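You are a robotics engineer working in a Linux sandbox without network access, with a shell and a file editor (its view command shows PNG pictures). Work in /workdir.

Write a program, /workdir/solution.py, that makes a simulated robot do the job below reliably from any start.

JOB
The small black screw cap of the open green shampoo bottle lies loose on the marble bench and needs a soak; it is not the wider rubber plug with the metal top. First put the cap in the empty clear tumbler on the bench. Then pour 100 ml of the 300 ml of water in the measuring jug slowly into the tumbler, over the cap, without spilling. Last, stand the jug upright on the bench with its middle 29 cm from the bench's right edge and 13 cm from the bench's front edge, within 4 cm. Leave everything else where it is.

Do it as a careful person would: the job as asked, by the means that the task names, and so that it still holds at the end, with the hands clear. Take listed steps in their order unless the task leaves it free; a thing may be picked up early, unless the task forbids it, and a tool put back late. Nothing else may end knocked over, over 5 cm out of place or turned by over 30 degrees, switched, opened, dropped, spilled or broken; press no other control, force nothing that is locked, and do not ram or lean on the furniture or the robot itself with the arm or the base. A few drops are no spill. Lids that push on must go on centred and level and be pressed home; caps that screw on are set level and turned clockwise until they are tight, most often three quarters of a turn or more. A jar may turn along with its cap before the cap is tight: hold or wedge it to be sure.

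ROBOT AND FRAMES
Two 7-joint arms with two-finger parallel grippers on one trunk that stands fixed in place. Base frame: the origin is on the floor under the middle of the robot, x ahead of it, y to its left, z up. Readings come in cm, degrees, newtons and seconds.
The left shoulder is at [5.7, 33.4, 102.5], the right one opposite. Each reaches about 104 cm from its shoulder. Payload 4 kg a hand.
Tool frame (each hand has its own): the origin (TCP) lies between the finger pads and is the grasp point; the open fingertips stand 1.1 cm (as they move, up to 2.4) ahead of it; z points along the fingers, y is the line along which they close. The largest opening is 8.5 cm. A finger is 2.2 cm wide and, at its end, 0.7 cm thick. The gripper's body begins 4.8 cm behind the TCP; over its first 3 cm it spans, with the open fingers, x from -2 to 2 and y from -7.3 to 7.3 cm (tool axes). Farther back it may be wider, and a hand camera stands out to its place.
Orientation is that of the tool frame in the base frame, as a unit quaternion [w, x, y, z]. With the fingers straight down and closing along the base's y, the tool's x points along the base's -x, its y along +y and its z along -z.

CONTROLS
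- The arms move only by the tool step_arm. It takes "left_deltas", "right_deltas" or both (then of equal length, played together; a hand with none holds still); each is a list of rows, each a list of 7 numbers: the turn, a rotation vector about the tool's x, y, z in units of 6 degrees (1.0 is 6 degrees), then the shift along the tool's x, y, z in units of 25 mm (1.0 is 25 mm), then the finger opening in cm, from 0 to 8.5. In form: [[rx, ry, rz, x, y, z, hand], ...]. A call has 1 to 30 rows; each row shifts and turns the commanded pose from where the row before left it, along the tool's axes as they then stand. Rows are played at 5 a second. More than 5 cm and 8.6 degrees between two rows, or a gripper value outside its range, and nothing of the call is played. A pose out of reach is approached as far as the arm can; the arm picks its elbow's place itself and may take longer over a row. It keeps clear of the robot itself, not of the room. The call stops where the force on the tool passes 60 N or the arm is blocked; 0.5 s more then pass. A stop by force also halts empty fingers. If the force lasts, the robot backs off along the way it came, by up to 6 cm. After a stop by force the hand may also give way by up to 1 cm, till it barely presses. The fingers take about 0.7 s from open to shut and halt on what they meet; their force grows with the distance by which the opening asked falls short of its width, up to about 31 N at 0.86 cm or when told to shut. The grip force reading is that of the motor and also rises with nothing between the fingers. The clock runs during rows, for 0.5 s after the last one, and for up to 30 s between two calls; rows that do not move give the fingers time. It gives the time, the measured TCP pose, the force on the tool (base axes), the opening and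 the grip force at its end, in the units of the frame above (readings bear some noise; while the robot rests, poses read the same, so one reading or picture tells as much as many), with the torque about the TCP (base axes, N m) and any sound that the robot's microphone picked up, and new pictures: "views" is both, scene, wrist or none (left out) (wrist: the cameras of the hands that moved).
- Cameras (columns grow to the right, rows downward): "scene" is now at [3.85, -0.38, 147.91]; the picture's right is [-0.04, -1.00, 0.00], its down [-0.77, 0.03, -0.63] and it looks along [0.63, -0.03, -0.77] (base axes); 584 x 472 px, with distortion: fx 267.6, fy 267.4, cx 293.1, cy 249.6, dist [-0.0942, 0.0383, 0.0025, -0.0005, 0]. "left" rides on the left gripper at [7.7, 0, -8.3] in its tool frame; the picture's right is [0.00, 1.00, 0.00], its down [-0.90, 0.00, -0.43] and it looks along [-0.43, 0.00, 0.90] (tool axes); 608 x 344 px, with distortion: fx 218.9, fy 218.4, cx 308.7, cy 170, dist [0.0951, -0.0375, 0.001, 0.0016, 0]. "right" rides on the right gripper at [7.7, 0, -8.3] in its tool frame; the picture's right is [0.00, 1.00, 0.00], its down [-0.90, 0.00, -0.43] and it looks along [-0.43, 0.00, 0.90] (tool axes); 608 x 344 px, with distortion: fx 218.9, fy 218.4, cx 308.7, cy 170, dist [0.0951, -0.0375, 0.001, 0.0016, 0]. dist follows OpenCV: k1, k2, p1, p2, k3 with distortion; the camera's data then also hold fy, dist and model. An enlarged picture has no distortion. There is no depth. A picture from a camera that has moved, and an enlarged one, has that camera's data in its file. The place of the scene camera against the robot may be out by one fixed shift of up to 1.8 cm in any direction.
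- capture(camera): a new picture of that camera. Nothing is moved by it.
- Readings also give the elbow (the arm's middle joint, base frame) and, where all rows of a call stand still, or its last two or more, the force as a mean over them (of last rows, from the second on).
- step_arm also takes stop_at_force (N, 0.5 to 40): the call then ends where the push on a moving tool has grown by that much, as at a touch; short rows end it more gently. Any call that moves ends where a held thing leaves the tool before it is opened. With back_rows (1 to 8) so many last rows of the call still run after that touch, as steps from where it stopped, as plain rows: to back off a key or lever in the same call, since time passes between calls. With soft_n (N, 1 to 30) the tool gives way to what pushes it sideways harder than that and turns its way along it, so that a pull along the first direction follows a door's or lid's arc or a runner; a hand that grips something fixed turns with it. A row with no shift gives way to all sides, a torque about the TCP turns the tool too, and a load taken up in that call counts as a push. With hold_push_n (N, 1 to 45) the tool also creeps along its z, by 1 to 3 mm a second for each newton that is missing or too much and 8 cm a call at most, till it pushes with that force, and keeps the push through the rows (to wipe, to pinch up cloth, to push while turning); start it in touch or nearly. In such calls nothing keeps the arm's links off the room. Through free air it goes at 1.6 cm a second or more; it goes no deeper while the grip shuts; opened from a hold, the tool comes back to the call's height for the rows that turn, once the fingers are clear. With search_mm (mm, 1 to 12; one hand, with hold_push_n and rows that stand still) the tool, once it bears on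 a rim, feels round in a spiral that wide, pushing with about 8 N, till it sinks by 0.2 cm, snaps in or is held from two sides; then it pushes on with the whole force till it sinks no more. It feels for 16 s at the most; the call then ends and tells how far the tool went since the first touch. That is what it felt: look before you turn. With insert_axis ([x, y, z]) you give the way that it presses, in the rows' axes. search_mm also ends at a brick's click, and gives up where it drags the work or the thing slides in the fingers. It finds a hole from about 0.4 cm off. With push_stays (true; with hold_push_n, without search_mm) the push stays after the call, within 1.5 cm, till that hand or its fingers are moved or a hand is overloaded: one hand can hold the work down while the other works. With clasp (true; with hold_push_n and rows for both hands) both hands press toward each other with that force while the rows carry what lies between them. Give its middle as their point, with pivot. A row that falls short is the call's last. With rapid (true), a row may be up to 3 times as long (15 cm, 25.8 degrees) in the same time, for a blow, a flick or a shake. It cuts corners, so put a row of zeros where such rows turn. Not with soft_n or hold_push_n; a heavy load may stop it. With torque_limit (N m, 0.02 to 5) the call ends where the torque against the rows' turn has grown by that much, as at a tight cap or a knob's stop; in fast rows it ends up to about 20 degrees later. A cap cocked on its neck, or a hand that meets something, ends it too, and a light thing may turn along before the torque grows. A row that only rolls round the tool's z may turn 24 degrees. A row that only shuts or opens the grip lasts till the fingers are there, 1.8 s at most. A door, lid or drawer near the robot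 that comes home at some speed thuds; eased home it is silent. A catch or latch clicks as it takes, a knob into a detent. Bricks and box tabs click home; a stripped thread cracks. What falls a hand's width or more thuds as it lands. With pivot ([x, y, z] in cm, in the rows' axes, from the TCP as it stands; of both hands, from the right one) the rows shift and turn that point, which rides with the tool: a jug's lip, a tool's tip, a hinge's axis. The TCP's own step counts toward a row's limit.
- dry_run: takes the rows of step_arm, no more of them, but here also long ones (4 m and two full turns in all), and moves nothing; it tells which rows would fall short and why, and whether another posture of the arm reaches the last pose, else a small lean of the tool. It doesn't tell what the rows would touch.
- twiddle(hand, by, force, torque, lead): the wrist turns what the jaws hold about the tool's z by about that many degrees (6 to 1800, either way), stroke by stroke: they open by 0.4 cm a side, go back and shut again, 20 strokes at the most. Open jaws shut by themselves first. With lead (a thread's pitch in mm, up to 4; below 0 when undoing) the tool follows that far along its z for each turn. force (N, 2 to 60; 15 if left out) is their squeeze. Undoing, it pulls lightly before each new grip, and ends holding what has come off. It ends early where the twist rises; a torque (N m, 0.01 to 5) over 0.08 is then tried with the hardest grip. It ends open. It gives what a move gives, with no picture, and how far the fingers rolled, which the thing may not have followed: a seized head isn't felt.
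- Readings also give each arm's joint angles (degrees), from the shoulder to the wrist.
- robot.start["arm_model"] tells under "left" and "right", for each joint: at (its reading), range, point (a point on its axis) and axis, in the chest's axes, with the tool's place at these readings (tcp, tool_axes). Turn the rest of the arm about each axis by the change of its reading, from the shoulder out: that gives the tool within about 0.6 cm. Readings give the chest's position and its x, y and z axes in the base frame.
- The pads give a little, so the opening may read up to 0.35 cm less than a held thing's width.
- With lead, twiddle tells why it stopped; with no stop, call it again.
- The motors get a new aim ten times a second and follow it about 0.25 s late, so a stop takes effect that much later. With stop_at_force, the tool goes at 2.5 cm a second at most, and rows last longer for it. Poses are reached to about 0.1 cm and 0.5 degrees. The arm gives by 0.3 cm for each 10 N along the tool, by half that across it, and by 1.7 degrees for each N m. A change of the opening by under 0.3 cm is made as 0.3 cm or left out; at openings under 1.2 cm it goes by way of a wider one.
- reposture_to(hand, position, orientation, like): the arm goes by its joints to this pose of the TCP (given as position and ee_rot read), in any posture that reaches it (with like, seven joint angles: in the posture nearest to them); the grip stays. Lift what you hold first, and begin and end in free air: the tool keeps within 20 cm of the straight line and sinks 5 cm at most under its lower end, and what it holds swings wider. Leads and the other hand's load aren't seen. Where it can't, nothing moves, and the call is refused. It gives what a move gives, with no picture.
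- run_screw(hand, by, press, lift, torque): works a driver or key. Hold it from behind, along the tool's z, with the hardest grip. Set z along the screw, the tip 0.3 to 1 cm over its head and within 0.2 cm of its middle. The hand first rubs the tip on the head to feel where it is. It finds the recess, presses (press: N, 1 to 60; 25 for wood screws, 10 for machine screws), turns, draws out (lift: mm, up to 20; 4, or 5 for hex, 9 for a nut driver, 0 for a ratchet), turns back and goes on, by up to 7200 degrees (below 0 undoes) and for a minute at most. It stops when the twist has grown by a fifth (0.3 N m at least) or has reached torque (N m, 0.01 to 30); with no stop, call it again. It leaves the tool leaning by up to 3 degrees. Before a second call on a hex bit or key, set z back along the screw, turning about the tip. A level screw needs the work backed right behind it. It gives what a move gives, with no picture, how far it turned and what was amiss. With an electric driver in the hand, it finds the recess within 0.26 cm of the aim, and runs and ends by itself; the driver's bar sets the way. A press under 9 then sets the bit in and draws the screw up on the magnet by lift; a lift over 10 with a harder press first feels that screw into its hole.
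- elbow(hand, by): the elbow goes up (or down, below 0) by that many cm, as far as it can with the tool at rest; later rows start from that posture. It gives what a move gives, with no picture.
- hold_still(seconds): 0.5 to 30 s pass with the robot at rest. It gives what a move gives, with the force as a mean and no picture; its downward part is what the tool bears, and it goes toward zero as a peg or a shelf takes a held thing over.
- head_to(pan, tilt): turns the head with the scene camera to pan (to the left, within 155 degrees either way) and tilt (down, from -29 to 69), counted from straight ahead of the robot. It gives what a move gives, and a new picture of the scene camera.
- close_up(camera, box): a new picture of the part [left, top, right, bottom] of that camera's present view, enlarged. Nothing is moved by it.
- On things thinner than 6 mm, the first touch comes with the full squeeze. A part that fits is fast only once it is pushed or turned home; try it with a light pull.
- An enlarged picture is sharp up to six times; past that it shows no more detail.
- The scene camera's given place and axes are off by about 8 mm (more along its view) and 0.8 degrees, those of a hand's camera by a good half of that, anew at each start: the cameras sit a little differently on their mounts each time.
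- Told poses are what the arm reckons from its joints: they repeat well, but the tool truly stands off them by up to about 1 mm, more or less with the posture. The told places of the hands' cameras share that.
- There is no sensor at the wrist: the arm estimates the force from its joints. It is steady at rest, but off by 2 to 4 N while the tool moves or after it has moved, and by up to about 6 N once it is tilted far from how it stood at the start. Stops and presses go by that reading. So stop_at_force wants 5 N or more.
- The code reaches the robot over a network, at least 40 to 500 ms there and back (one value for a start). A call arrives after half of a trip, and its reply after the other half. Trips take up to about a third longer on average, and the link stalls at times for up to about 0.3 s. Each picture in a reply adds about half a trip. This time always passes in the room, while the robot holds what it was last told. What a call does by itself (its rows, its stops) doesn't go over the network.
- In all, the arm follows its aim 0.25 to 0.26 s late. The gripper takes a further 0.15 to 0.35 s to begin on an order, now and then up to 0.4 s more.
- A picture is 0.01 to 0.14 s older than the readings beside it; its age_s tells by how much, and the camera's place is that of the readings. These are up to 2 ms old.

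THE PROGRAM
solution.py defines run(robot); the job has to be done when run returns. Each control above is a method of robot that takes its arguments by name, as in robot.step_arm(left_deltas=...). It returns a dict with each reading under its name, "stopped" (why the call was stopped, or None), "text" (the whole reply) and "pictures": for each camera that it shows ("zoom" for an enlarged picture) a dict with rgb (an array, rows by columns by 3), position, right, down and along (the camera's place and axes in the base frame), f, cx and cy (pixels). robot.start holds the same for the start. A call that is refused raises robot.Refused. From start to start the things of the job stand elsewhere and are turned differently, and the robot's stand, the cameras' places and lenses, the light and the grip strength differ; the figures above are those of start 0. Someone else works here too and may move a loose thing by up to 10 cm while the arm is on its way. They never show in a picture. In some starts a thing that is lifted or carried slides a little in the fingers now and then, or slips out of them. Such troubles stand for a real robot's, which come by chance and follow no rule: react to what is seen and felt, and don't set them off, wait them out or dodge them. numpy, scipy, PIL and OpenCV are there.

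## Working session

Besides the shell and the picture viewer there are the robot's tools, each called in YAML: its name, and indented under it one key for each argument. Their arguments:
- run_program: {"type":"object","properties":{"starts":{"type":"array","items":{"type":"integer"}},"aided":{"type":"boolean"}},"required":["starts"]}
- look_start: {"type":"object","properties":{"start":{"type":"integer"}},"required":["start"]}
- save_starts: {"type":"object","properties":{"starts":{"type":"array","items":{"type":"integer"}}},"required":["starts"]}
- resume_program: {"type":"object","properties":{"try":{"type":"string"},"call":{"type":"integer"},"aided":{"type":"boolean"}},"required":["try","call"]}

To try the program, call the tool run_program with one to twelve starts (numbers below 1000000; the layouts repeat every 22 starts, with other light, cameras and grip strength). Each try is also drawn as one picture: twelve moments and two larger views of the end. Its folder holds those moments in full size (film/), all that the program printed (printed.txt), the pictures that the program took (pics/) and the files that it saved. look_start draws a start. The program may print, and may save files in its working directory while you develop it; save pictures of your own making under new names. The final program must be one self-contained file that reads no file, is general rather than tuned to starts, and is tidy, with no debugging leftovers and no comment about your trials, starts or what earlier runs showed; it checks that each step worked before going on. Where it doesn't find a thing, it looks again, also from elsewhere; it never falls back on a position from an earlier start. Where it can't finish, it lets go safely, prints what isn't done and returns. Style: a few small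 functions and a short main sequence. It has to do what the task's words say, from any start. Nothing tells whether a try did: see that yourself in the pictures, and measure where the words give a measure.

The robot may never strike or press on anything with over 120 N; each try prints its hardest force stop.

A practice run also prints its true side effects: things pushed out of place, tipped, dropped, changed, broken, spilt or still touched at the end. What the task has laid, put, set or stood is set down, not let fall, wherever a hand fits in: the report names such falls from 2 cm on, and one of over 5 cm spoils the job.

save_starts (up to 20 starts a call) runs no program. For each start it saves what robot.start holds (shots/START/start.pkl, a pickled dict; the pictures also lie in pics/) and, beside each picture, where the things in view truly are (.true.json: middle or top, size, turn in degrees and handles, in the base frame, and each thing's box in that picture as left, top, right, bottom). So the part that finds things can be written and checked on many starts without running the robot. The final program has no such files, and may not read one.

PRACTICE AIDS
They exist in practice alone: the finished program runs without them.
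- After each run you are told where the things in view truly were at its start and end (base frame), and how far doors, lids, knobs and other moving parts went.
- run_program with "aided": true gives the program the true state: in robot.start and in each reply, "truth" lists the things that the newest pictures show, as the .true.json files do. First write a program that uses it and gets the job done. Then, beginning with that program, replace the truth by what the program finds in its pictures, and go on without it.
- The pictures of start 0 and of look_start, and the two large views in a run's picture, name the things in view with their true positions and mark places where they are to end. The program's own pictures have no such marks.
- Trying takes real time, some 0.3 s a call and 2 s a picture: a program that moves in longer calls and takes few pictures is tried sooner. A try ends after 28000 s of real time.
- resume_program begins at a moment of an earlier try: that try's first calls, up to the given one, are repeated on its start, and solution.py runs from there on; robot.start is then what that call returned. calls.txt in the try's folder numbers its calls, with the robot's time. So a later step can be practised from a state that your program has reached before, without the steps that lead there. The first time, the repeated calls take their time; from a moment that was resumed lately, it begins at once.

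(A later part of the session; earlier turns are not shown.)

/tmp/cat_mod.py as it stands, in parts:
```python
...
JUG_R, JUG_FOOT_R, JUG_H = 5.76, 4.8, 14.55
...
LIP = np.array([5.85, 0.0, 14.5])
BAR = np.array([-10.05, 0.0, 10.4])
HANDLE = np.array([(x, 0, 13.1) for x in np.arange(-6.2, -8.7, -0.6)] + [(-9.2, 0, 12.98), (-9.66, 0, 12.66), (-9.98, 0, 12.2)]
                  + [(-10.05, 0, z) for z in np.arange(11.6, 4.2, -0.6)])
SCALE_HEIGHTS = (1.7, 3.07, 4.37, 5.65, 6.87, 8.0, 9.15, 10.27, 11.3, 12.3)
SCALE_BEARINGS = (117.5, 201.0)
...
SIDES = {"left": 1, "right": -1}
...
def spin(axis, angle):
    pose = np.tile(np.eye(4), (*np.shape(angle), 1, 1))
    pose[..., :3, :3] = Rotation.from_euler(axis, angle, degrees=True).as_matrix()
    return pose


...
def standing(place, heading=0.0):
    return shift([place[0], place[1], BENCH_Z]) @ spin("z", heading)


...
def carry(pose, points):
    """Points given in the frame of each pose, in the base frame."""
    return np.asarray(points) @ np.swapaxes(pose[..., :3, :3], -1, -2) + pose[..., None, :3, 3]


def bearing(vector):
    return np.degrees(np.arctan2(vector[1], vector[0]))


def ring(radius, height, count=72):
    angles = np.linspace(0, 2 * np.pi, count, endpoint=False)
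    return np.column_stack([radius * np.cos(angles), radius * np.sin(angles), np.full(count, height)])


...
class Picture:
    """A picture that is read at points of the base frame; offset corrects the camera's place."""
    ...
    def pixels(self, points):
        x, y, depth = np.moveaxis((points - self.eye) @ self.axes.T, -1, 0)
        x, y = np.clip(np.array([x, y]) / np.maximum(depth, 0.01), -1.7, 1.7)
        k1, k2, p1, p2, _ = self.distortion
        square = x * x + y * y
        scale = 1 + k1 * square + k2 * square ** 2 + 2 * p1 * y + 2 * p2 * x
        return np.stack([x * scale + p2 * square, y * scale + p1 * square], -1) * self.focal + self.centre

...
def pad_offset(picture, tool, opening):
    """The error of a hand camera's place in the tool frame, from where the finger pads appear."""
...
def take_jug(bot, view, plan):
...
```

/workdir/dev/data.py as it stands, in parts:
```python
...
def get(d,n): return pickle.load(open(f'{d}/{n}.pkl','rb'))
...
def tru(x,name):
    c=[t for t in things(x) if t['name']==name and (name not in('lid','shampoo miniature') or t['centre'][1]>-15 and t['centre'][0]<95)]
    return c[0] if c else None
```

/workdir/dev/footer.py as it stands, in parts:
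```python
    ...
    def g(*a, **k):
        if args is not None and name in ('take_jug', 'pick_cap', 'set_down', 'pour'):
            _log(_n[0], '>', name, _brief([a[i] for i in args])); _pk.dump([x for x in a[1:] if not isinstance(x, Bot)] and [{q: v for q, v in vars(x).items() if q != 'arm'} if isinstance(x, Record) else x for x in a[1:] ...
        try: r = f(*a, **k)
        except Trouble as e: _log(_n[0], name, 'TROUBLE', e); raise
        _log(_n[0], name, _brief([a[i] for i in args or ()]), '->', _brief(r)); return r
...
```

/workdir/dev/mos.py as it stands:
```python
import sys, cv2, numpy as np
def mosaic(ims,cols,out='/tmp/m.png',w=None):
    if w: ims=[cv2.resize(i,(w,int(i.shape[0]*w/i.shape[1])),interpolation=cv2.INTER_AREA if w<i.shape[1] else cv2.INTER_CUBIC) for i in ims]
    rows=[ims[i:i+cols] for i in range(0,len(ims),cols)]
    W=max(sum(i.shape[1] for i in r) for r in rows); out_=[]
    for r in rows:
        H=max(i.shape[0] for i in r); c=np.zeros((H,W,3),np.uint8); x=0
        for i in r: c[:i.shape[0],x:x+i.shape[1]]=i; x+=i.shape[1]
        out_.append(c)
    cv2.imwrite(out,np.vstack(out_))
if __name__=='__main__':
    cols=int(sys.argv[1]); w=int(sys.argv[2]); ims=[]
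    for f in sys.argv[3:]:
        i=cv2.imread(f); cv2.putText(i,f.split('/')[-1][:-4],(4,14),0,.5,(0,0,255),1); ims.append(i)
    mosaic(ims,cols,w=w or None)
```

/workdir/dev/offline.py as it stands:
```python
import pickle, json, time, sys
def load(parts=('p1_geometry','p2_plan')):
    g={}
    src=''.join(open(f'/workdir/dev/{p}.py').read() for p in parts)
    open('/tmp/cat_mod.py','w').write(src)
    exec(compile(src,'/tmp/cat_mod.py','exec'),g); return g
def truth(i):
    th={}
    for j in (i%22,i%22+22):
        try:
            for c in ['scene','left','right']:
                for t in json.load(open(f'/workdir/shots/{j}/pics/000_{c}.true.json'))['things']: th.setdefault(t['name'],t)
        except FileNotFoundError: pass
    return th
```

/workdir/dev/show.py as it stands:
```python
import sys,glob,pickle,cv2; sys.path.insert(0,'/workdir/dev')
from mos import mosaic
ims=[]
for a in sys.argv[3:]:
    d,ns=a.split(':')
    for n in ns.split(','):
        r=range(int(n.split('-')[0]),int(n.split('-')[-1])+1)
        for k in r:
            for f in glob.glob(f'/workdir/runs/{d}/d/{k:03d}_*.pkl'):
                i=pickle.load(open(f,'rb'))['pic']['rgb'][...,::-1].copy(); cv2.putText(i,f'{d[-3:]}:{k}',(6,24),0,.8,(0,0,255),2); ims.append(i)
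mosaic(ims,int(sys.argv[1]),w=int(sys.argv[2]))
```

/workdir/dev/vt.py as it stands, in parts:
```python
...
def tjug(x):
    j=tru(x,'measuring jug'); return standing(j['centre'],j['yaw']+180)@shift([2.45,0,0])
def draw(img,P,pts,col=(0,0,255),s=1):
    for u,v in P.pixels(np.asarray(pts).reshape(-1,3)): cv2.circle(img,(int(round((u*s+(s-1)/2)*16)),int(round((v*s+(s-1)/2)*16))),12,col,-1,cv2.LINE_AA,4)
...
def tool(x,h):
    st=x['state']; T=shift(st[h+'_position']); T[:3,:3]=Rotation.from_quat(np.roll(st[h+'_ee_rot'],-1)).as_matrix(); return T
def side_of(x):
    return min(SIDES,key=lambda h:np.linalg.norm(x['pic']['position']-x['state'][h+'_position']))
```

View /tmp/m.png

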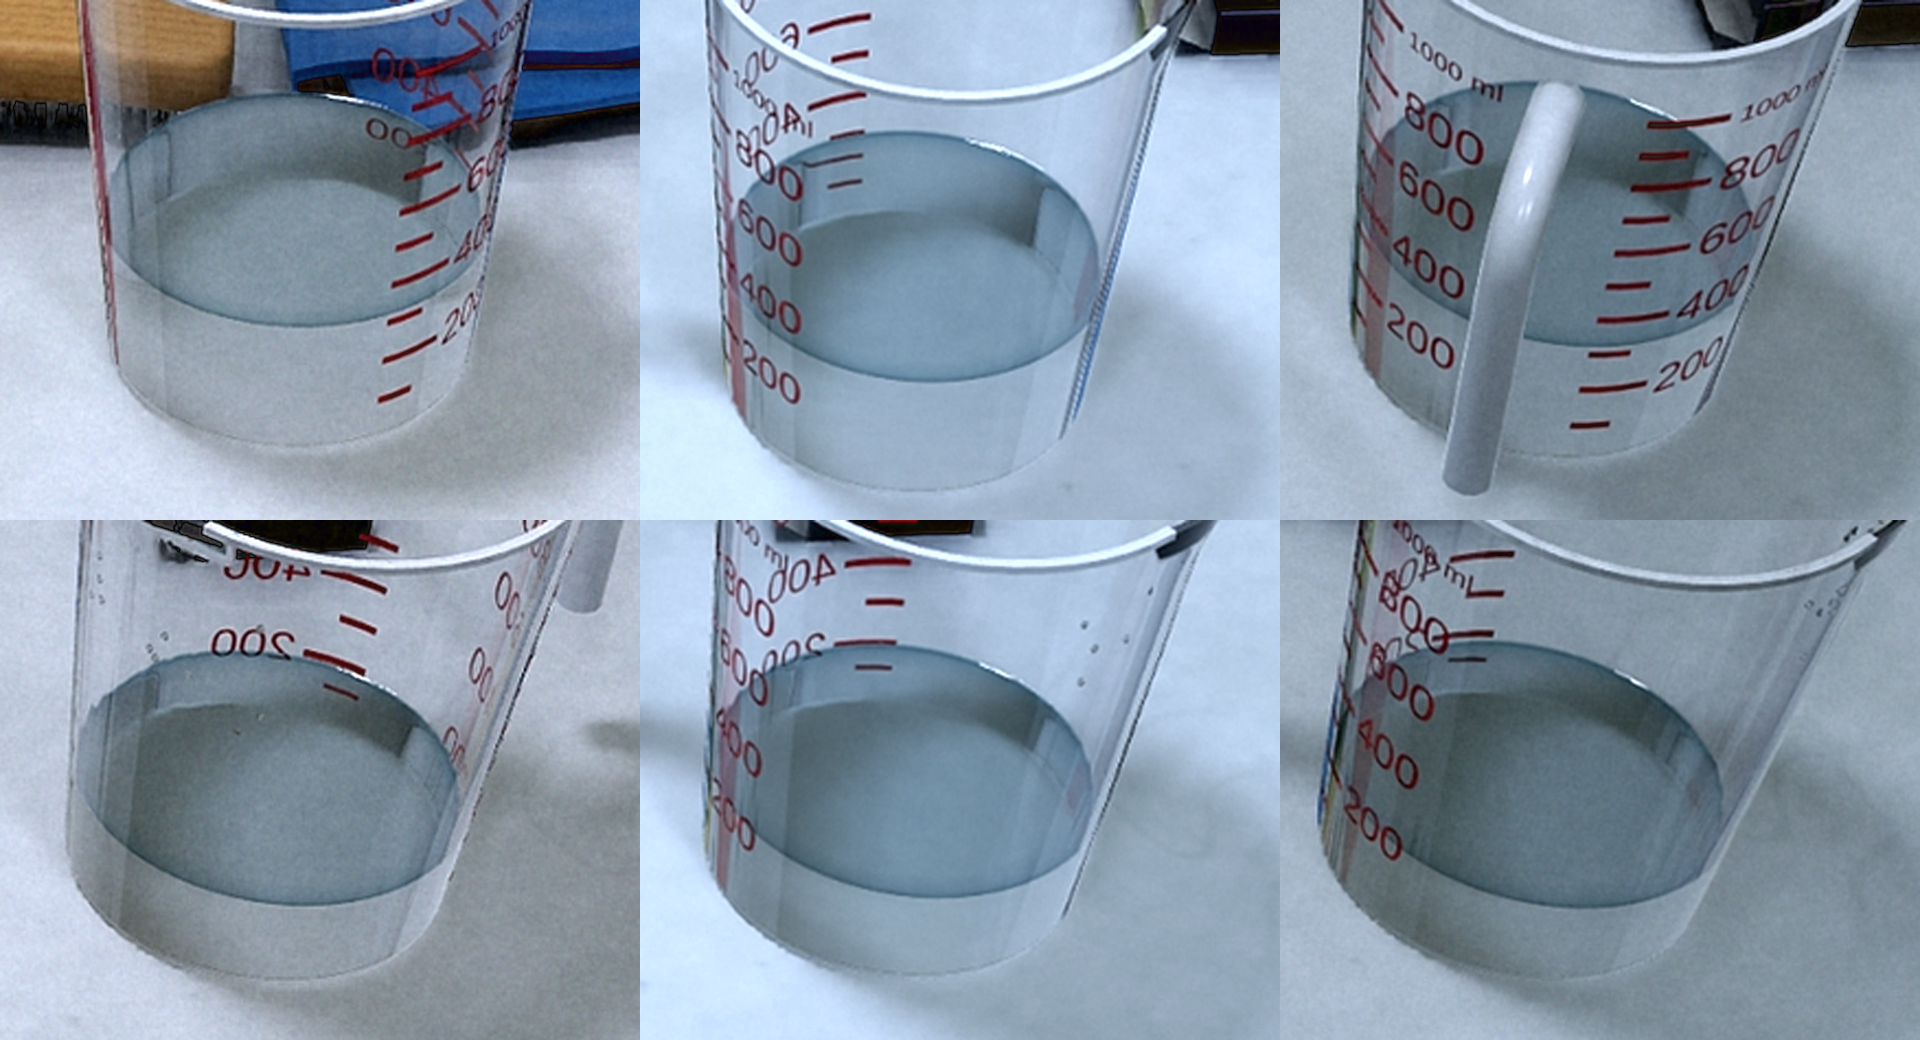

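```bash
cd /workdir; cut -c1-190 runs/021_start172/log.txt | head -60; python3 - <<'E'
import pickle,glob
for f in sorted(glob.glob('/workdir/runs/021_start172/d/*.pkl'))[:16]:
    x=pickle.load(open(f,'rb'))
    t=x['truth']
    if not t: print(f[-14:],None); continue
    th=t if isinstance(t,list) else t.get('things',t)
    print(f[-14:],x['state']['time_s'],[(q['name'],q.get('centre')) for q in th if q['name'] in('tumbler','measuring jug') or 'cap' in q['name']], x['state']['left_position'])
E
```

```text
[  16.1    18] 2 withdraw () -> None
[  17.6    30] 6 locate (tumbler_score) -> ([71.83 17.77 80.  ], 0.83847016)
[  17.6    31] 6 locate (tumbler_score) -> ([72.08 17.83 79.78], 0.8395849)
[  17.6    33] 6 locate (rim_score) -> ([75.93  1.4  80.  ], 0.8386765)
[  17.6    34] 6 locate (rim_score) -> ([76.49  1.38 79.56], 0.8784059)
[  17.6    39] 7 locate (tumbler_score) -> ([72.19 17.86 80.  ], 0.838525)
[  17.6    40] 7 locate (rim_score) -> ([76.49  1.38 79.87], 0.89511514)
[  17.6    40] 7 locate (rim_score) -> ([76.33  1.38 80.  ], 0.8955353)
[  17.6    40] 7 survey () -> (tumbler=[72.19 17.86] goal=[ 77.62 -27.59] jug=[76.33  1.38 80.  ]@44)
[  17.6    40] 7 locate (cap_score) -> ([76.82 25.19 80.85], 0.8963054)
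[  17.6    40] 7 locate (cap_score) -> ([69.7  16.3  81.95], -0.009867957)
[  17.6    40] 7 find_cap () -> [76.82 25.19]
[  17.6    41] 7 > pick_cap (cost=17.72 style=(-56.54, 70, 30) side=left)
[  28.9    44] 8 grip left 4.2 4.24 [0.0, -0.9, 0.0]
[  34.4    54] 10 pad_offset () -> ([ 0.04  0.06 -0.03], 0.74143106)
[  34.4    54] 10 locate (cap_score) -> ([77.31 23.39 80.85], 0.5690152)
[  34.4    54] 10 realign ([ 0.49 -1.8 ]) -> None
[  34.4    57] 11 locate (tumbler_score) -> ([72.68 16.06 80.  ], 0.8729725)
[  39.6    64] 13 pad_offset () -> ([ 0.01  0.03 -0.07], 0.7263277)
[  39.6    64] 13 locate (cap_score) -> ([77.44 24.1  80.85], 0.67653507)
[  39.6    64] 13 realign ([0.13 0.71]) -> None
[  44.7    70] 15 grip left 0 2.13 [0.3, -1.5, 1.3]
[  49.7    83] 17 locate (tumbler_score) -> ([70.98  9.6  80.  ], 0.56267804)
[  52.7    91] 19 locate (tumbler_score) -> ([70.87  9.63 80.  ], 0.4746176)
[  58.3   103] 21 grip left 2.7 2.67 [0.7, 0.2, -0.1]
[  60.9   105] 22 next_step (ml=0.00 tilt=0.00) -> None
[  64.6   110] 23 withdraw () -> None
[  64.6   110] 23 withdraw () -> None
[  66.1   125] 27 locate (tumbler_score) -> ([71.17 10.   80.  ], 0.8719253)
[  66.1   126] 27 locate (tumbler_score) -> ([71.17 10.   80.  ], 0.8719253)
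[  66.1   134] 27 locate (rim_score) -> ([76.97  0.3  80.  ], 0.8717136)
[  66.1   136] 27 locate (rim_score) -> ([77.21  0.3  79.82], 0.87516004)
[  66.1   145] 28 locate (tumbler_score) -> ([71.17 10.   80.  ], 0.8719253)
[  66.1   147] 28 locate (rim_score) -> ([77.03  0.28 79.93], 0.8993234)
[  66.1   147] 28 locate (rim_score) -> ([76.94  0.28 80.  ], 0.89850336)
[  66.1   147] 28 survey () -> (tumbler=[71.17 10.  ] goal=[ 78.24 -28.68] jug=[76.94  0.28 80.  ]@44)
[  66.1   148] 28 locate (cap_score) -> ([73.93 10.68 80.85], 0.73278624)
[  66.1   148] 28 locate (cap_score) -> ([72.72 10.53 81.95], 0.74201274)
[  66.1   148] 28 find_cap () -> None
[  66.1   201] 28 > take_jug (cost=37.11 drop=3 side=left gdip=3.00 place=[80.24 -3.68 80.  ]@70)
[  98.7   221] 29 grip left 3.6 3.56 [-0.4, -0.7, -1.0]
[ 107.4   235] 31 locate (rim_score) -> ([77.03  0.28 80.  ], 0.26661012)
[ 111.2   241] 33 pad_offset () -> ([ 0.01 -0.01 -0.06], 0.7383871)
[ 111.2   244] 33 fit_jug () -> ([76.91  0.26 80.16]@47, 0.59657216)
[ 111.2   244] 33 realign ([-0.04 -0.01]) -> None
[ 111.2   249] 34 locate (tumbler_score) -> ([71.13 10.03 80.  ], 0.62901634)
[ 121.6   258] 36 grip left 0 1.24 [1.0, 3.0, -0.8]
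[ 121.6   258] 36 > set_down ([80.21 -3.69 80.  ]@70, 3)
[ 124.7   269] 38 fit_jug () -> ([80.42 -3.84 82.76]@69, 0.3481022)
[ 124.7   269] 38 check_grip bar [-0.   -0.16 -0.11] yaw -1.3
[ 132.3   281] 41 grip left 3.6 3.65 [0.9, 3.2, -1.6]
[ 132.3   281] 41 next_step (ml=0.00 tilt=0.00) -> None
[ 145.0   297] 43 withdraw () -> None
[ 145.0   297] 43 withdraw () -> None
[ 146.5   310] 47 locate (tumbler_score) -> ([71.1 10.  80. ], 0.8604374)
[ 146.5   310] 47 locate (tumbler_score) -> ([71.03  9.98 80.07], 0.8626)
[ 146.5   313] 47 locate (rim_score) -> ([79.93 -3.47 80.  ], 0.880797)
[ 146.5   315] 47 locate (rim_score) -> ([80.62 -3.51 79.49], 0.930955)
[ 146.5   321] 48 locate (tumbler_score) -> ([71.12  9.98 80.  ], 0.8616755)
[ 146.5   321] 48 locate (rim_score) -> ([80.73 -3.51 79.38], 0.9424407)
/003_scene.pkl 17.6 [('tumbler', [72.3, 16.7, 84.6]), ('measuring jug', [75.2, -1.6, 87.3])] [32.94, 55.44, 115.11]
d/004_zoom.pkl 17.6 [('tumbler', [72.3, 16.7, 84.6]), ('measuring jug', [75.2, -1.6, 87.3])] [32.94, 55.44, 115.11]
d/005_zoom.pkl 17.6 [('tumbler', [72.3, 16.7, 84.6]), ('measuring jug', [75.2, -1.6, 87.3])] [32.94, 55.44, 115.11]
d/006_zoom.pkl 17.6 [('tumbler', [72.3, 16.7, 84.6]), ('measuring jug', [75.2, -1.6, 87.3])] [32.94, 55.44, 115.11]
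d/007_zoom.pkl 17.6 [('tumbler', [72.3, 16.7, 84.6]), ('measuring jug', [75.2, -1.6, 87.3])] [32.94, 55.44, 115.11]
d/010_left.pkl 34.4 [('tumbler', [72.3, 16.7, 84.6]), ('measuring jug', [75.2, -1.6, 87.3])] [76.52, 25.66, 101.96]
d/011_zoom.pkl 34.4 [('tumbler', [72.3, 16.7, 84.6]), ('measuring jug', [75.2, -1.6, 87.3])] [76.52, 25.66, 101.96]
d/013_left.pkl 39.6 [('tumbler', [70.7, 9.9, 84.6]), ('measuring jug', [75.2, -1.6, 87.3])] [76.97, 23.93, 88.0]
d/017_left.pkl 49.7 [('tumbler', [70.7, 9.9, 84.6]), ('measuring jug', [75.2, -1.6, 87.3])] [72.94, 16.65, 96.98]
d/019_left.pkl 52.7 [('tumbler', [70.7, 9.9, 84.6]), ('measuring jug', [75.2, -1.6, 87.3])] [71.23, 9.27, 97.06]
/024_scene.pkl 66.1 [('tumbler', [70.7, 9.9, 84.6]), ('measuring jug', [75.2, -1.6, 87.3])] [32.95, 55.42, 115.08]
d/025_zoom.pkl 66.1 [('tumbler', [70.7, 9.9, 84.6]), ('measuring jug', [75.2, -1.6, 87.3])] [32.95, 55.42, 115.08]
d/026_zoom.pkl 66.1 [('tumbler', [70.7, 9.9, 84.6]), ('measuring jug', [75.2, -1.6, 87.3])] [32.95, 55.42, 115.08]
d/027_zoom.pkl 66.1 [('tumbler', [70.7, 9.9, 84.6]), ('measuring jug', [75.2, -1.6, 87.3])] [32.95, 55.42, 115.08]
d/028_zoom.pkl 66.1 [('tumbler', [70.7, 9.9, 84.6]), ('measuring jug', [75.2, -1.6, 87.3])] [32.95, 55.42, 115.08]
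d/031_zoom.pkl 107.4 [('tumbler', [70.7, 9.9, 84.6]), ('measuring jug', [75.2, -1.6, 87.3])] [64.87, -1.74, 107.98]
```

```bash
cd /workdir; cat dev/data.py; python3 - <<'E'
import sys; sys.path.insert(0,'/workdir/dev')
from vt import *
import re
for r in sorted(glob.glob('runs/021_*')):
    L=open(r+'/log.txt').read().split('\n')
    def truth_near(n,name):
        for f in sorted(glob.glob(r+'/d/*.pkl'),key=lambda f:abs(int(f.split('/')[-1][:3])-n)):
            x=pickle.load(open(f,'rb'))
            if x['truth'] and tru(x,name): return np.array(tru(x,name)['centre'][:2])
    out=[]; stage='cap'
    ent=[]
    for l in L:
        m=re.match(r'\[.*?\] (\d+) (.*)',l)
        if not m: continue
        n,t=int(m[1]),m[2]
        if t.startswith('locate (tumbler_score)'):
            v=np.array(re.findall(r'-?\d+\.\d*',t),float); last=(n,v[:2]-truth_near(n,'tumbler'),v[3])
        if t.startswith('grip') and ' 2.7 ' in t: out.append(f'hand {last[1]} q{last[2]:.2f}')
        if t.startswith('water_volume') and stage=='cap': out.append(f'pour {last[1]} q{last[2]:.2f}'); stage='pour'
        if t.startswith('realign'): out.append('re '+t[9:-9])
        if t.startswith('fit_jug') and stage=='cap': out.append('q'+t.split(',')[-1][:5])
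    print(r[-3:],' | '.join(out))
E
```

```text
import sys,glob,os; sys.path.insert(0,'/workdir/dev')
import pickle, numpy as np, cv2
from mos import mosaic
DIRS=sorted(glob.glob('/workdir/runs/01[56]_start*'))
ALL=sorted(glob.glob('/workdir/runs/01[456]_start*'))
def get(d,n): return pickle.load(open(f'{d}/{n}.pkl','rb'))
def things(x):
    t=x['truth']; return t['things'] if isinstance(t,dict) else t
def tru(x,name):
    c=[t for t in things(x) if t['name']==name and (name not in('lid','shampoo miniature') or t['centre'][1]>-15 and t['centre'][0]<95)]
    return c[0] if c else None
154 re [2.64 1.13] | re [ 0.44 -0.04] | hand [0.16 0.02] q0.41 | q 0.42 | re [-1.06 -0.59] | q 0.40 | q 0.58 | re [0.15 0.01] | q 0.43 | q 0.31 | pour [-0.04 -0.11] q0.83
155 re [ 0.98 -0.04] | re [0.18 0.  ] | hand [ 0.13 -0.12] q0.47 | q 0.61 | re [-0.38 -0.5 ] | q 0.34 | q 0.26 | pour [-0.13 -0.43] q0.75
156 re [2.76 0.76] | re [ 0.04 -0.11] | hand [0.26 0.1 ] q0.43 | q 0.62 | re [-0.67 -1.12] | q 0.51 | q 0.24 | pour [ 0.1  -0.55] q0.93
157 re [0.49 1.58] | re [-0.13  0.07] | hand [ 0.15 -0.17] q0.51 | q 0.36 | re [ 0.78 -0.56] | q 0.35 | q 0.60 | re [-0.82  0.51] | q 0.47 | q 0.31 | pour [-0.35  0.25] q0.83
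163 re [ 1.84 -0.2 ] | re [ 0.11 -0.02] | hand [ 0.19 -0.02] q0.47 | q 0.61 | re [-0.36 -0.92] | q 0.49 | q 0.65 | re [0.29 0.03] | q 0.51 | q 0.29 | pour [ 0.14 -0.64] q0.71
166 re [ 1.98 -0.62] | re [0.16 0.04] | hand [ 0.17 -0.16] q0.43 | q 0.57 | re [-1.16 -0.28] | q 0.42 | q 0.64 | re [ 0.17 -0.3 ] | q 0.41 | q 0.32 | pour [-0.21 -0.43] q0.90
167 re [1.44 1.53] | re [-0.07  0.22] | hand [ 0.08 -0.16] q0.53 | q 0.69 | re [-0.05 -0.99] | q 0.48 | q 0.29 | pour [ 0.02 -0.68] q0.93
168 re [ 0.27 -0.4 ] | re [ 0.24 -0.02] | hand [ 0.09 -0.02] q0.42 | q 0.63 | re [ 0.98 -0.32] | q 0.44 | q 0.30 | pour [ 1.08 -0.28] q0.84
169 re [ 2.09 -0.22] | re [ 0.02 -0.18] | hand [0.01 0.04] q0.47 | q 0.51 | re [ 0.01 -0.6 ] | q 0.46 | q 0.31 | pour [-0.19 -1.22] q0.36
170 re [-1.09  0.96] | re [-0.13  0.13] | hand [ 0.18 -0.04] q0.56 | q 0.49 | re [ 0.8  -0.48] | q 0.38 | q 0.25 | pour [0.44 0.03] q0.61
172 re [ 0.49 -1.8 ] | re [0.13 0.71] | hand [ 0.17 -0.27] q0.47 | q 0.59 | re [-0.04 -0.01] | q 0.34 | q 0.68 | re [ 0.03 -0.02] | q 0.48 | q 0.28 | pour [0.45 0.01] q0.91
173 re [1.6  1.47] | re [ 0.11 -0.07] | hand [0.14 0.13] q0.48 | q 0.62 | re [-0.4  -0.63] | q 0.43 | q 0.64 | re [0.19 0.47] | q 0.46 | q 0.29 | pour [-0.17 -0.37] q0.37
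```

```bash
cd /workdir; cat > dev/liperr.py <<'E'
import sys; sys.path.insert(0,'/workdir/dev')
from vt import *
from scipy.optimize import least_squares
def true_jug(x,h,grip):
    """true jug pose from centre, yaw, tilt, with the bar near the fingers"""
    j=tru(x,'measuring jug'); J0=tool(x,h)@np.linalg.inv(grip)
    def mk(p): 
        J=J0.copy(); J[:3,:3]=J0[:3,:3]@Rotation.from_rotvec(p,degrees=True).as_matrix(); J[:3,3]=j['centre']-J[:3,:3]@[-2.45,0,7.27]; return J
    def res(p):
        J=mk(p); b=np.linalg.inv(J0)@np.r_[carry(J,[BAR])[0],1]-np.r_[BAR,1]; t=np.degrees(np.arccos(min(1,J[2,2])))
        return [((bearing(J[:2,0])-j['yaw'])%360-180)*max(.2,np.cos(np.radians(t)))/.3,(t-j.get('tilt',0))/.5,p[0]/2.5,p[1]/2.5,b[0]/.2,b[1]/.6]
    s=least_squares(res,[0.1,0.1,0.1]); return mk(s.x),s.x,J0
if __name__=='__main__':
  for d in sys.argv[1:]:
    for f in sorted(glob.glob(d+'/d/*')):
        if f.endswith('take_jug.dat'): v,p=pickle.load(open(f,'rb')); grip=p['grip']; head=p.get('heading')
        if not f.endswith('pkl'): continue
        x=pickle.load(open(f,'rb')); st=x['state']
        if not x['truth'] or not tru(x,'measuring jug') or not tru(x,'tumbler'): continue
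        if tru(x,'measuring jug').get('tilt',0)<66: continue
        h=[s for s in SIDES if st[s+'_opening']<1.8][0]
        J,rv,J0=true_jug(x,h,grip); T=np.linalg.inv(standing(tru(x,'tumbler')['centre'],head))
        rim=carry(T@J,ring(5.85,14.5,360)); low=rim[np.argmin(rim[:,2])]; lip=carry(T@J,[LIP])[0]
        o=f"{d[-3:]} {h} hd {head} tilt {tru(x,'measuring jug')['tilt']} lip(ahead,left,up) {lip} lowest {low} rot {rv} bar {(np.linalg.inv(J0)@np.r_[carry(J,[BAR])[0],1])[:3]-BAR}"
    print(o)
E
python3 dev/liperr.py runs/021_* runs/020_start13*
```

```text
154 left hd 240 tilt 72 lip(ahead,left,up) [ 0.    0.84 11.16] lowest [ 0.    0.53 11.15] rot [ 0.52 -0.26 -1.97] bar [0.15 0.45 0.08]
155 right hd 120 tilt 71 lip(ahead,left,up) [ 1.09  1.89 12.29] lowest [ 1.09  1.78 12.29] rot [  1.54  -1.53 -10.53] bar [-0.11  2.05  0.01]
156 right hd 135 tilt 71 lip(ahead,left,up) [ 0.2   0.4  11.49] lowest [ 0.2   0.4  11.49] rot [-0.17 -1.92  1.07] bar [-0.03 -0.22 -0.14]
157 left hd 255 tilt 71 lip(ahead,left,up) [ 0.42 -0.25 11.99] lowest [ 0.41 -0.46 11.99] rot [ 0.42 -2.07 -1.52] bar [-0.07  0.56 -0.12]
163 left hd 270 tilt 71 lip(ahead,left,up) [ 0.93 -0.35 11.8 ] lowest [ 0.93 -0.45 11.79] rot [-0.27 -0.3   0.5 ] bar [-0.17 -0.27  0.2 ]
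166 right hd 150 tilt 71 lip(ahead,left,up) [ 0.3   0.59 11.5 ] lowest [ 0.3   0.69 11.5 ] rot [ 0.53 -0.12 -5.58] bar [-0.03  0.58  0.34]
167 left hd 240 tilt 71 lip(ahead,left,up) [ 1.11 -0.79 11.51] lowest [ 1.12 -0.48 11.5 ] rot [ 0.64 -1.28 -2.1 ] bar [-0.01  0.62 -0.06]
168 left hd 270 tilt 71 lip(ahead,left,up) [ 0.43  0.81 11.3 ] lowest [ 0.43  0.91 11.3 ] rot [ 0.16 -1.11 -2.72] bar [-0.01  0.19  0.09]
169 left hd 90 tilt 71 lip(ahead,left,up) [-1.49  1.12 11.12] lowest [-1.47  0.71 11.11] rot [-1.19 -0.35  3.72] bar [ 0.05 -1.19 -0.06]
170 right hd 285 tilt 71 lip(ahead,left,up) [-0.72  1.58 11.5 ] lowest [-0.72  1.69 11.5 ] rot [ 1.22 -0.21 -3.18] bar [-0.01  1.29 -0.45]
172 right hd 135 tilt 71 lip(ahead,left,up) [-0.08  0.2  11.52] lowest [-0.08 -0.1  11.51] rot [ 0.57 -0.52 -4.  ] bar [ 0.1   0.53 -0.03]
173 left hd 90 tilt 71 lip(ahead,left,up) [-0.39  1.99 11.46] lowest [-0.37  1.27 11.42] rot [-0.55 -0.37  1.29] bar [ 0.06 -0.54  0.01]
136 left hd 255 tilt 72 lip(ahead,left,up) [ 0.83 -0.68 11.64] lowest [ 0.84 -0.27 11.63] rot [ 0.73 -1.94 -4.1 ] bar [-0.03  0.68 -0.05]
137 right hd 135 tilt 71 lip(ahead,left,up) [ 0.06 -0.02 11.6 ] lowest [ 0.06 -0.02 11.6 ] rot [-0.17 -1.55 -0.4 ] bar [ 0.01 -0.18 -0.05]
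```

```bash
cd /workdir; cat > /tmp/t20.py <<'E'
import sys; sys.path.insert(0,'/workdir/dev')
from vt import *
import re
for r in sorted(glob.glob('/workdir/runs/02[01]_*')):
    L=open(r+'/log.txt').read().split('\n')
    for i,l in enumerate(L):
        if 'fit_jug' in l and 'realign' in L[i+1]:
            n=int(re.match(r'\[.*?\] (\d+)',l)[1]); x=pickle.load(open(glob.glob(f'{r}/d/{n:03d}_*.pkl')[0],'rb'))
            v=np.array(re.findall(r'-?\d+\.?\d*',l.split('->')[1]),float); F=standing(v[:2],v[3]); T=tjug(x)
            e=np.linalg.inv(T)@F; g=[q for q in L[i:] if ' grip ' in q][0]
            print(r[-3:],n,side_of(x),'bar err',carry(e,[BAR])[0][:2]-BAR[:2],'z',round(v[2]-80,2),'yaw',round(bearing(e[:2,0]),1),'q',round(v[4],2),g[14:])
E
python3 /tmp/t20.py; python3 dev/show.py 3 608 021_start155:31,36,38 021_start170:31,36,38 021_start169:31,36,38
```

```text
136 31 left bar err [ 0.   -0.23] z 0.0 yaw 3.0 q 0.62  34 grip left 0 1.28 [2.9, 0.1, 0.2]
137 31 right bar err [0.08 0.24] z 0.0 yaw 0.0 q 0.66  34 grip right 0 1.25 [1.1, -2.9, -0.6]
140 31 left bar err [0.03 0.17] z 0.0 yaw -1.0 q 0.58  34 grip left 0 1.21 [0.1, 3.6, 0.8]
140 49 right bar err [ 0.02 -0.33] z 0.0 yaw 1.0 q 0.63  52 grip right 0 1.24 [0.9, -0.9, -1.6]
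147 31 left bar err [-0.14 -0.35] z 0.0 yaw 1.0 q 0.5  34 grip left 0 1.19 [2.3, 2.2, 1.1]
147 53 left bar err [-0.08  0.27] z 0.0 yaw -3.0 q 0.54  56 grip left 0 1.19 [2.0, 2.6, 2.1]
147 75 left bar err [-0.17  0.15] z 0.0 yaw -2.0 q 0.54  78 grip left 0 1.22 [1.4, 3.1, 1.6]
147 97 left bar err [-0.01  0.07] z 0.0 yaw -1.0 q 0.59  100 grip left 0 1.29 [1.8, 1.7, 1.8]
147 115 left bar err [-0.04  0.08] z 0.0 yaw -2.0 q 0.69  118 grip left 0 1.22 [1.4, 1.2, 0.7]
147 136 left bar err [-0.02  0.12] z 0.0 yaw -2.0 q 0.68  139 grip left 0 1.19 [1.9, 2.7, 1.4]
147 157 left bar err [-0.04  0.02] z 0.0 yaw -2.0 q 0.67  160 grip left 0 1.19 [2.1, 2.3, 1.2]
147 178 left bar err [0.02 0.04] z 0.0 yaw -2.0 q 0.66  181 grip left 0 1.22 [1.2, 2.5, -0.2]
147 199 left bar err [0.08 0.01] z 0.0 yaw -2.0 q 0.63  202 grip left 0 1.22 [2.2, 2.4, 0.4]
147 220 left bar err [-0.    0.07] z 0.0 yaw -2.0 q 0.63  223 grip left 0 1.19 [1.2, 2.3, 1.4]
147 241 left bar err [0.01 0.07] z 0.0 yaw -2.0 q 0.62  244 grip left 0 1.22 [3.7, 3.6, 0.1]
147 262 left bar err [0.04 0.09] z 0.0 yaw -2.0 q 0.62  265 grip left 0 1.22 [2.0, 1.2, -0.5]
147 283 left bar err [ 0.02 -0.4 ] z 0.0 yaw 1.0 q 0.62  286 grip left 0 1.19 [1.9, 2.5, 1.3]
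154 31 right bar err [-0.11  0.37] z 0.31 yaw -2.0 q 0.43  34 grip right 0 1.2 [4.5, -2.2, -1.8]
154 51 left bar err [-0.19 -0.19] z 0.42 yaw 1.0 q 0.59  54 grip left 0 1.2 [0.1, 0.2, 2.2]
155 31 right bar err [ 0.04 -1.79] z 0.2 yaw 12.0 q 0.62  34 grip right 0 1.01 [-1.1, 0.4, -4.8]
156 31 right bar err [-0.07  0.15] z -0.13 yaw -2.0 q 0.62  34 grip right 0 1.23 [0.3, 1.7, 2.8]
157 31 left bar err [0.01 0.14] z -0.11 yaw -1.0 q 0.36  34 grip left 0 1.22 [-2.4, 1.0, 0.4]
157 52 left bar err [-0.   -0.53] z 0.24 yaw 2.0 q 0.61  55 grip left 0 1.28 [-0.8, 1.8, 0.5]
163 31 right bar err [-0.13 -0.08] z 0.11 yaw 0.0 q 0.61  34 grip right 0 1.25 [-1.6, 0.9, 1.7]
163 51 left bar err [-0.02  0.08] z 0.09 yaw 1.0 q 0.66  54 grip left 0 1.27 [2.0, -3.4, -2.5]
166 31 left bar err [-0.06 -0.32] z 0.24 yaw 3.0 q 0.58  34 grip left 0 1.27 [2.6, 1.3, -0.6]
166 51 right bar err [-0.06 -0.12] z -0.29 yaw 1.0 q 0.65  54 grip right 0 1.24 [1.2, -4.9, 0.0]
167 31 left bar err [-0.08 -0.34] z 0.22 yaw 2.0 q 0.7  34 grip left 0 1.23 [-1.6, -1.2, 6.0]
168 31 left bar err [-0.17  0.  ] z 0.11 yaw 2.0 q 0.64  34 grip left 0 1.25 [-3.3, -1.6, 0.4]
169 31 left bar err [0.01 0.35] z 0.13 yaw -1.0 q 0.51  34 grip left 0 1.2 [-1.0, 1.6, 0.7]
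170 31 right bar err [-0.12  0.23] z 0.0 yaw 0.0 q 0.5  34 grip right 0 1.2 [0.9, -1.7, -1.4]
172 33 left bar err [ 0.08 -0.11] z 0.16 yaw 1.0 q 0.6  36 grip left 0 1.24 [1.0, 3.0, -0.8]
172 53 right bar err [ 0.03 -0.72] z 0.13 yaw 5.0 q 0.68  56 grip right 0 1.19 [-4.7, 1.1, 1.0]
173 31 left bar err [-0.03  0.04] z 0.44 yaw -0.0 q 0.62  34 grip left 0 1.16 [-0.5, 1.5, 2.2]
173 51 left bar err [0.13 0.13] z 0.4 yaw 0.0 q 0.64  54 grip left 0 1.2 [-2.4, 3.0, 2.1]
```

View /tmp/m.png

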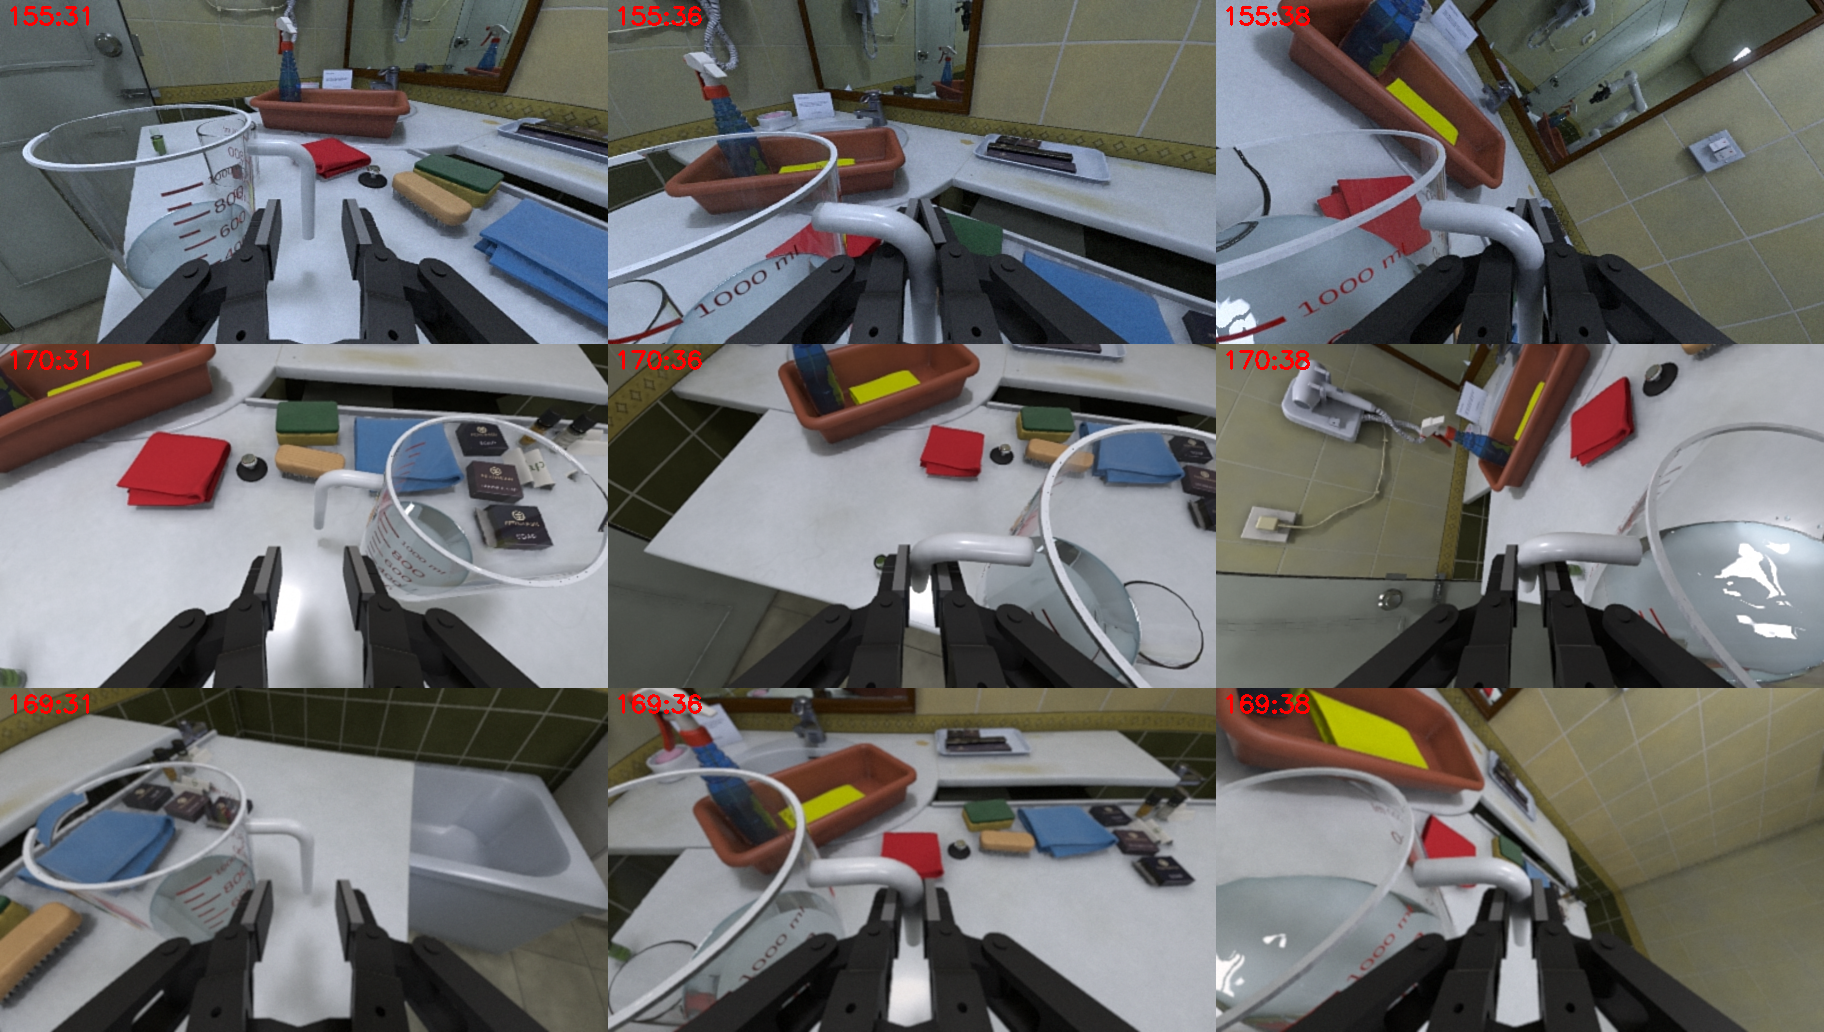

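```bash
cd /workdir; cat > dev/jugset.py <<'E'
import sys; sys.path.insert(0,'/workdir/dev')
from vt import *
from liperr import true_jug
import re
def build(runs):
    S=[]
    for r in runs:
        L=open(r+'/log.txt').read().split('\n'); grip=None
        dats={int(f.split('/')[-1][:3]):f for f in glob.glob(r+'/d/*take_jug.dat')}
        for i,l in enumerate(L):
            m=re.match(r'\[.*?\] (\d+) (.*)',l)
            if not m: continue
            n=int(m[1])
            if 'take_jug' in l: v,p=pickle.load(open(dats[n],'rb')); grip=p['grip']; headjug=v['jug'].copy(); hz=n; pre=True
            if 'fit_jug' in l:
                x=pickle.load(open(glob.glob(f'{r}/d/{n:03d}_*.pkl')[0],'rb')); h=side_of(x); Tl=tool(x,h)
                if not x['truth'] or not tru(x,'measuring jug'): continue
                off=x['hand'][h][0]
                if pre: off=max(pad_offset(Picture(x['pic']),Tl,x['state'][h+'_opening']),x['hand'][h],key=lambda q:q[1])[0]
                if pre: guess,T=headjug,tjug(x)
                else: T,_,guess=true_jug(x,h,grip)
                S.append(dict(name=f'{r[-3:]}:{n}',pic=x['pic'],off=Tl[:3,:3]@off,guess=guess,true=T,pre=pre,tool=Tl,grip=grip,opening=x['state'][h+'_opening'])); pre=False
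    return S
if __name__=='__main__':
    S=build(sorted(glob.glob('/workdir/runs/02[01]_*'))); S=[s for s in S if not(s['name'].startswith('147') and int(s['name'][4:])>100)]
    pickle.dump(S,open('/tmp/jugset.pkl','wb')); print(len(S))
    for s in S:
        if s['pre']: e=np.linalg.inv(s['true'])@s['guess']; print(s['name'],e[:2,3],round(bearing(e[:2,0]),1),end=' | ')
E
python3 dev/jugset.py; cat > /tmp/t21.py <<'E'
import sys; sys.path.insert(0,'/workdir/dev')
from vt import *
S={s['name']:s for s in pickle.load(open('/tmp/jugset.pkl','rb'))}
ims=[]
for n in sys.argv[1:]:
    s=S[n]; P=Picture(s['pic'],s['off']); img=cv2.resize(s['pic']['rgb'][...,::-1],None,fx=3,fy=3,interpolation=cv2.INTER_CUBIC)
    marks = [(start + along, z) for start in SCALE_BEARINGS for index, z in enumerate(SCALE_HEIGHTS) for along in (1.5, 5, 8.5, 13, 17)[:5 if index % 2 else 3]]
    a,h=np.array(marks).T; pts=carry(spin("z", a), np.c_[4.8 + 0.059 * h, 0 * h, h][:, None])[:, 0]
    draw(img,P,carry(s['true'],np.vstack([ring(JUG_R,JUG_H,120),HANDLE,pts])),(0,255,0),3)
    c=P.pixels(carry(s['true'],[[-2,0,10]]))[0]; x0=0 if c[0]<304 else 608*3-1050; ims.append(img[60:,x0:x0+1050])
mosaic(ims,2,w=950)
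E
python3 /tmp/t21.py 155:31 170:31 167:31 172:53
```

```text
68
136:31 [-0.97  0.97] -3.0 | 137:31 [ 0.65 -0.33] 0.0 | 140:31 [0.29 0.45] -1.0 | 140:49 [-0.22  0.03] 1.0 | 147:31 [0.17 0.71] -0.0 | 147:53 [-0.11 -0.3 ] -0.0 | 147:75 [-0.16 -0.2 ] -0.0 | 147:97 [-0.14 -0.07] 0.0 | 154:31 [0.65 0.96] 0.0 | 154:51 [-0.17 -0.16] -4.0 | 155:31 [-0.24 -0.32] 2.0 | 156:31 [ 1.08 -0.79] 5.0 | 157:31 [-0.24 -0.96] -3.0 | 157:52 [0.69 0.5 ] -6.0 | 163:31 [-0.25  0.91] 2.0 | 163:51 [ 0.06 -0.02] -5.0 | 166:31 [ 1.05 -0.18] 0.0 | 166:51 [0.17 0.31] -0.0 | 167:31 [-0.82 -0.65] -2.0 | 168:31 [-0.22 -0.67] -2.0 | 169:31 [0.2  0.74] -1.0 | 170:31 [-0.55 -0.59] 12.0 | 172:33 [0.11 0.05] -2.0 | 172:53 [0.   0.18] -3.0 | 173:31 [0.71 0.13] -1.0 | 173:51 [-0.29  0.42] 0.0 | 
```

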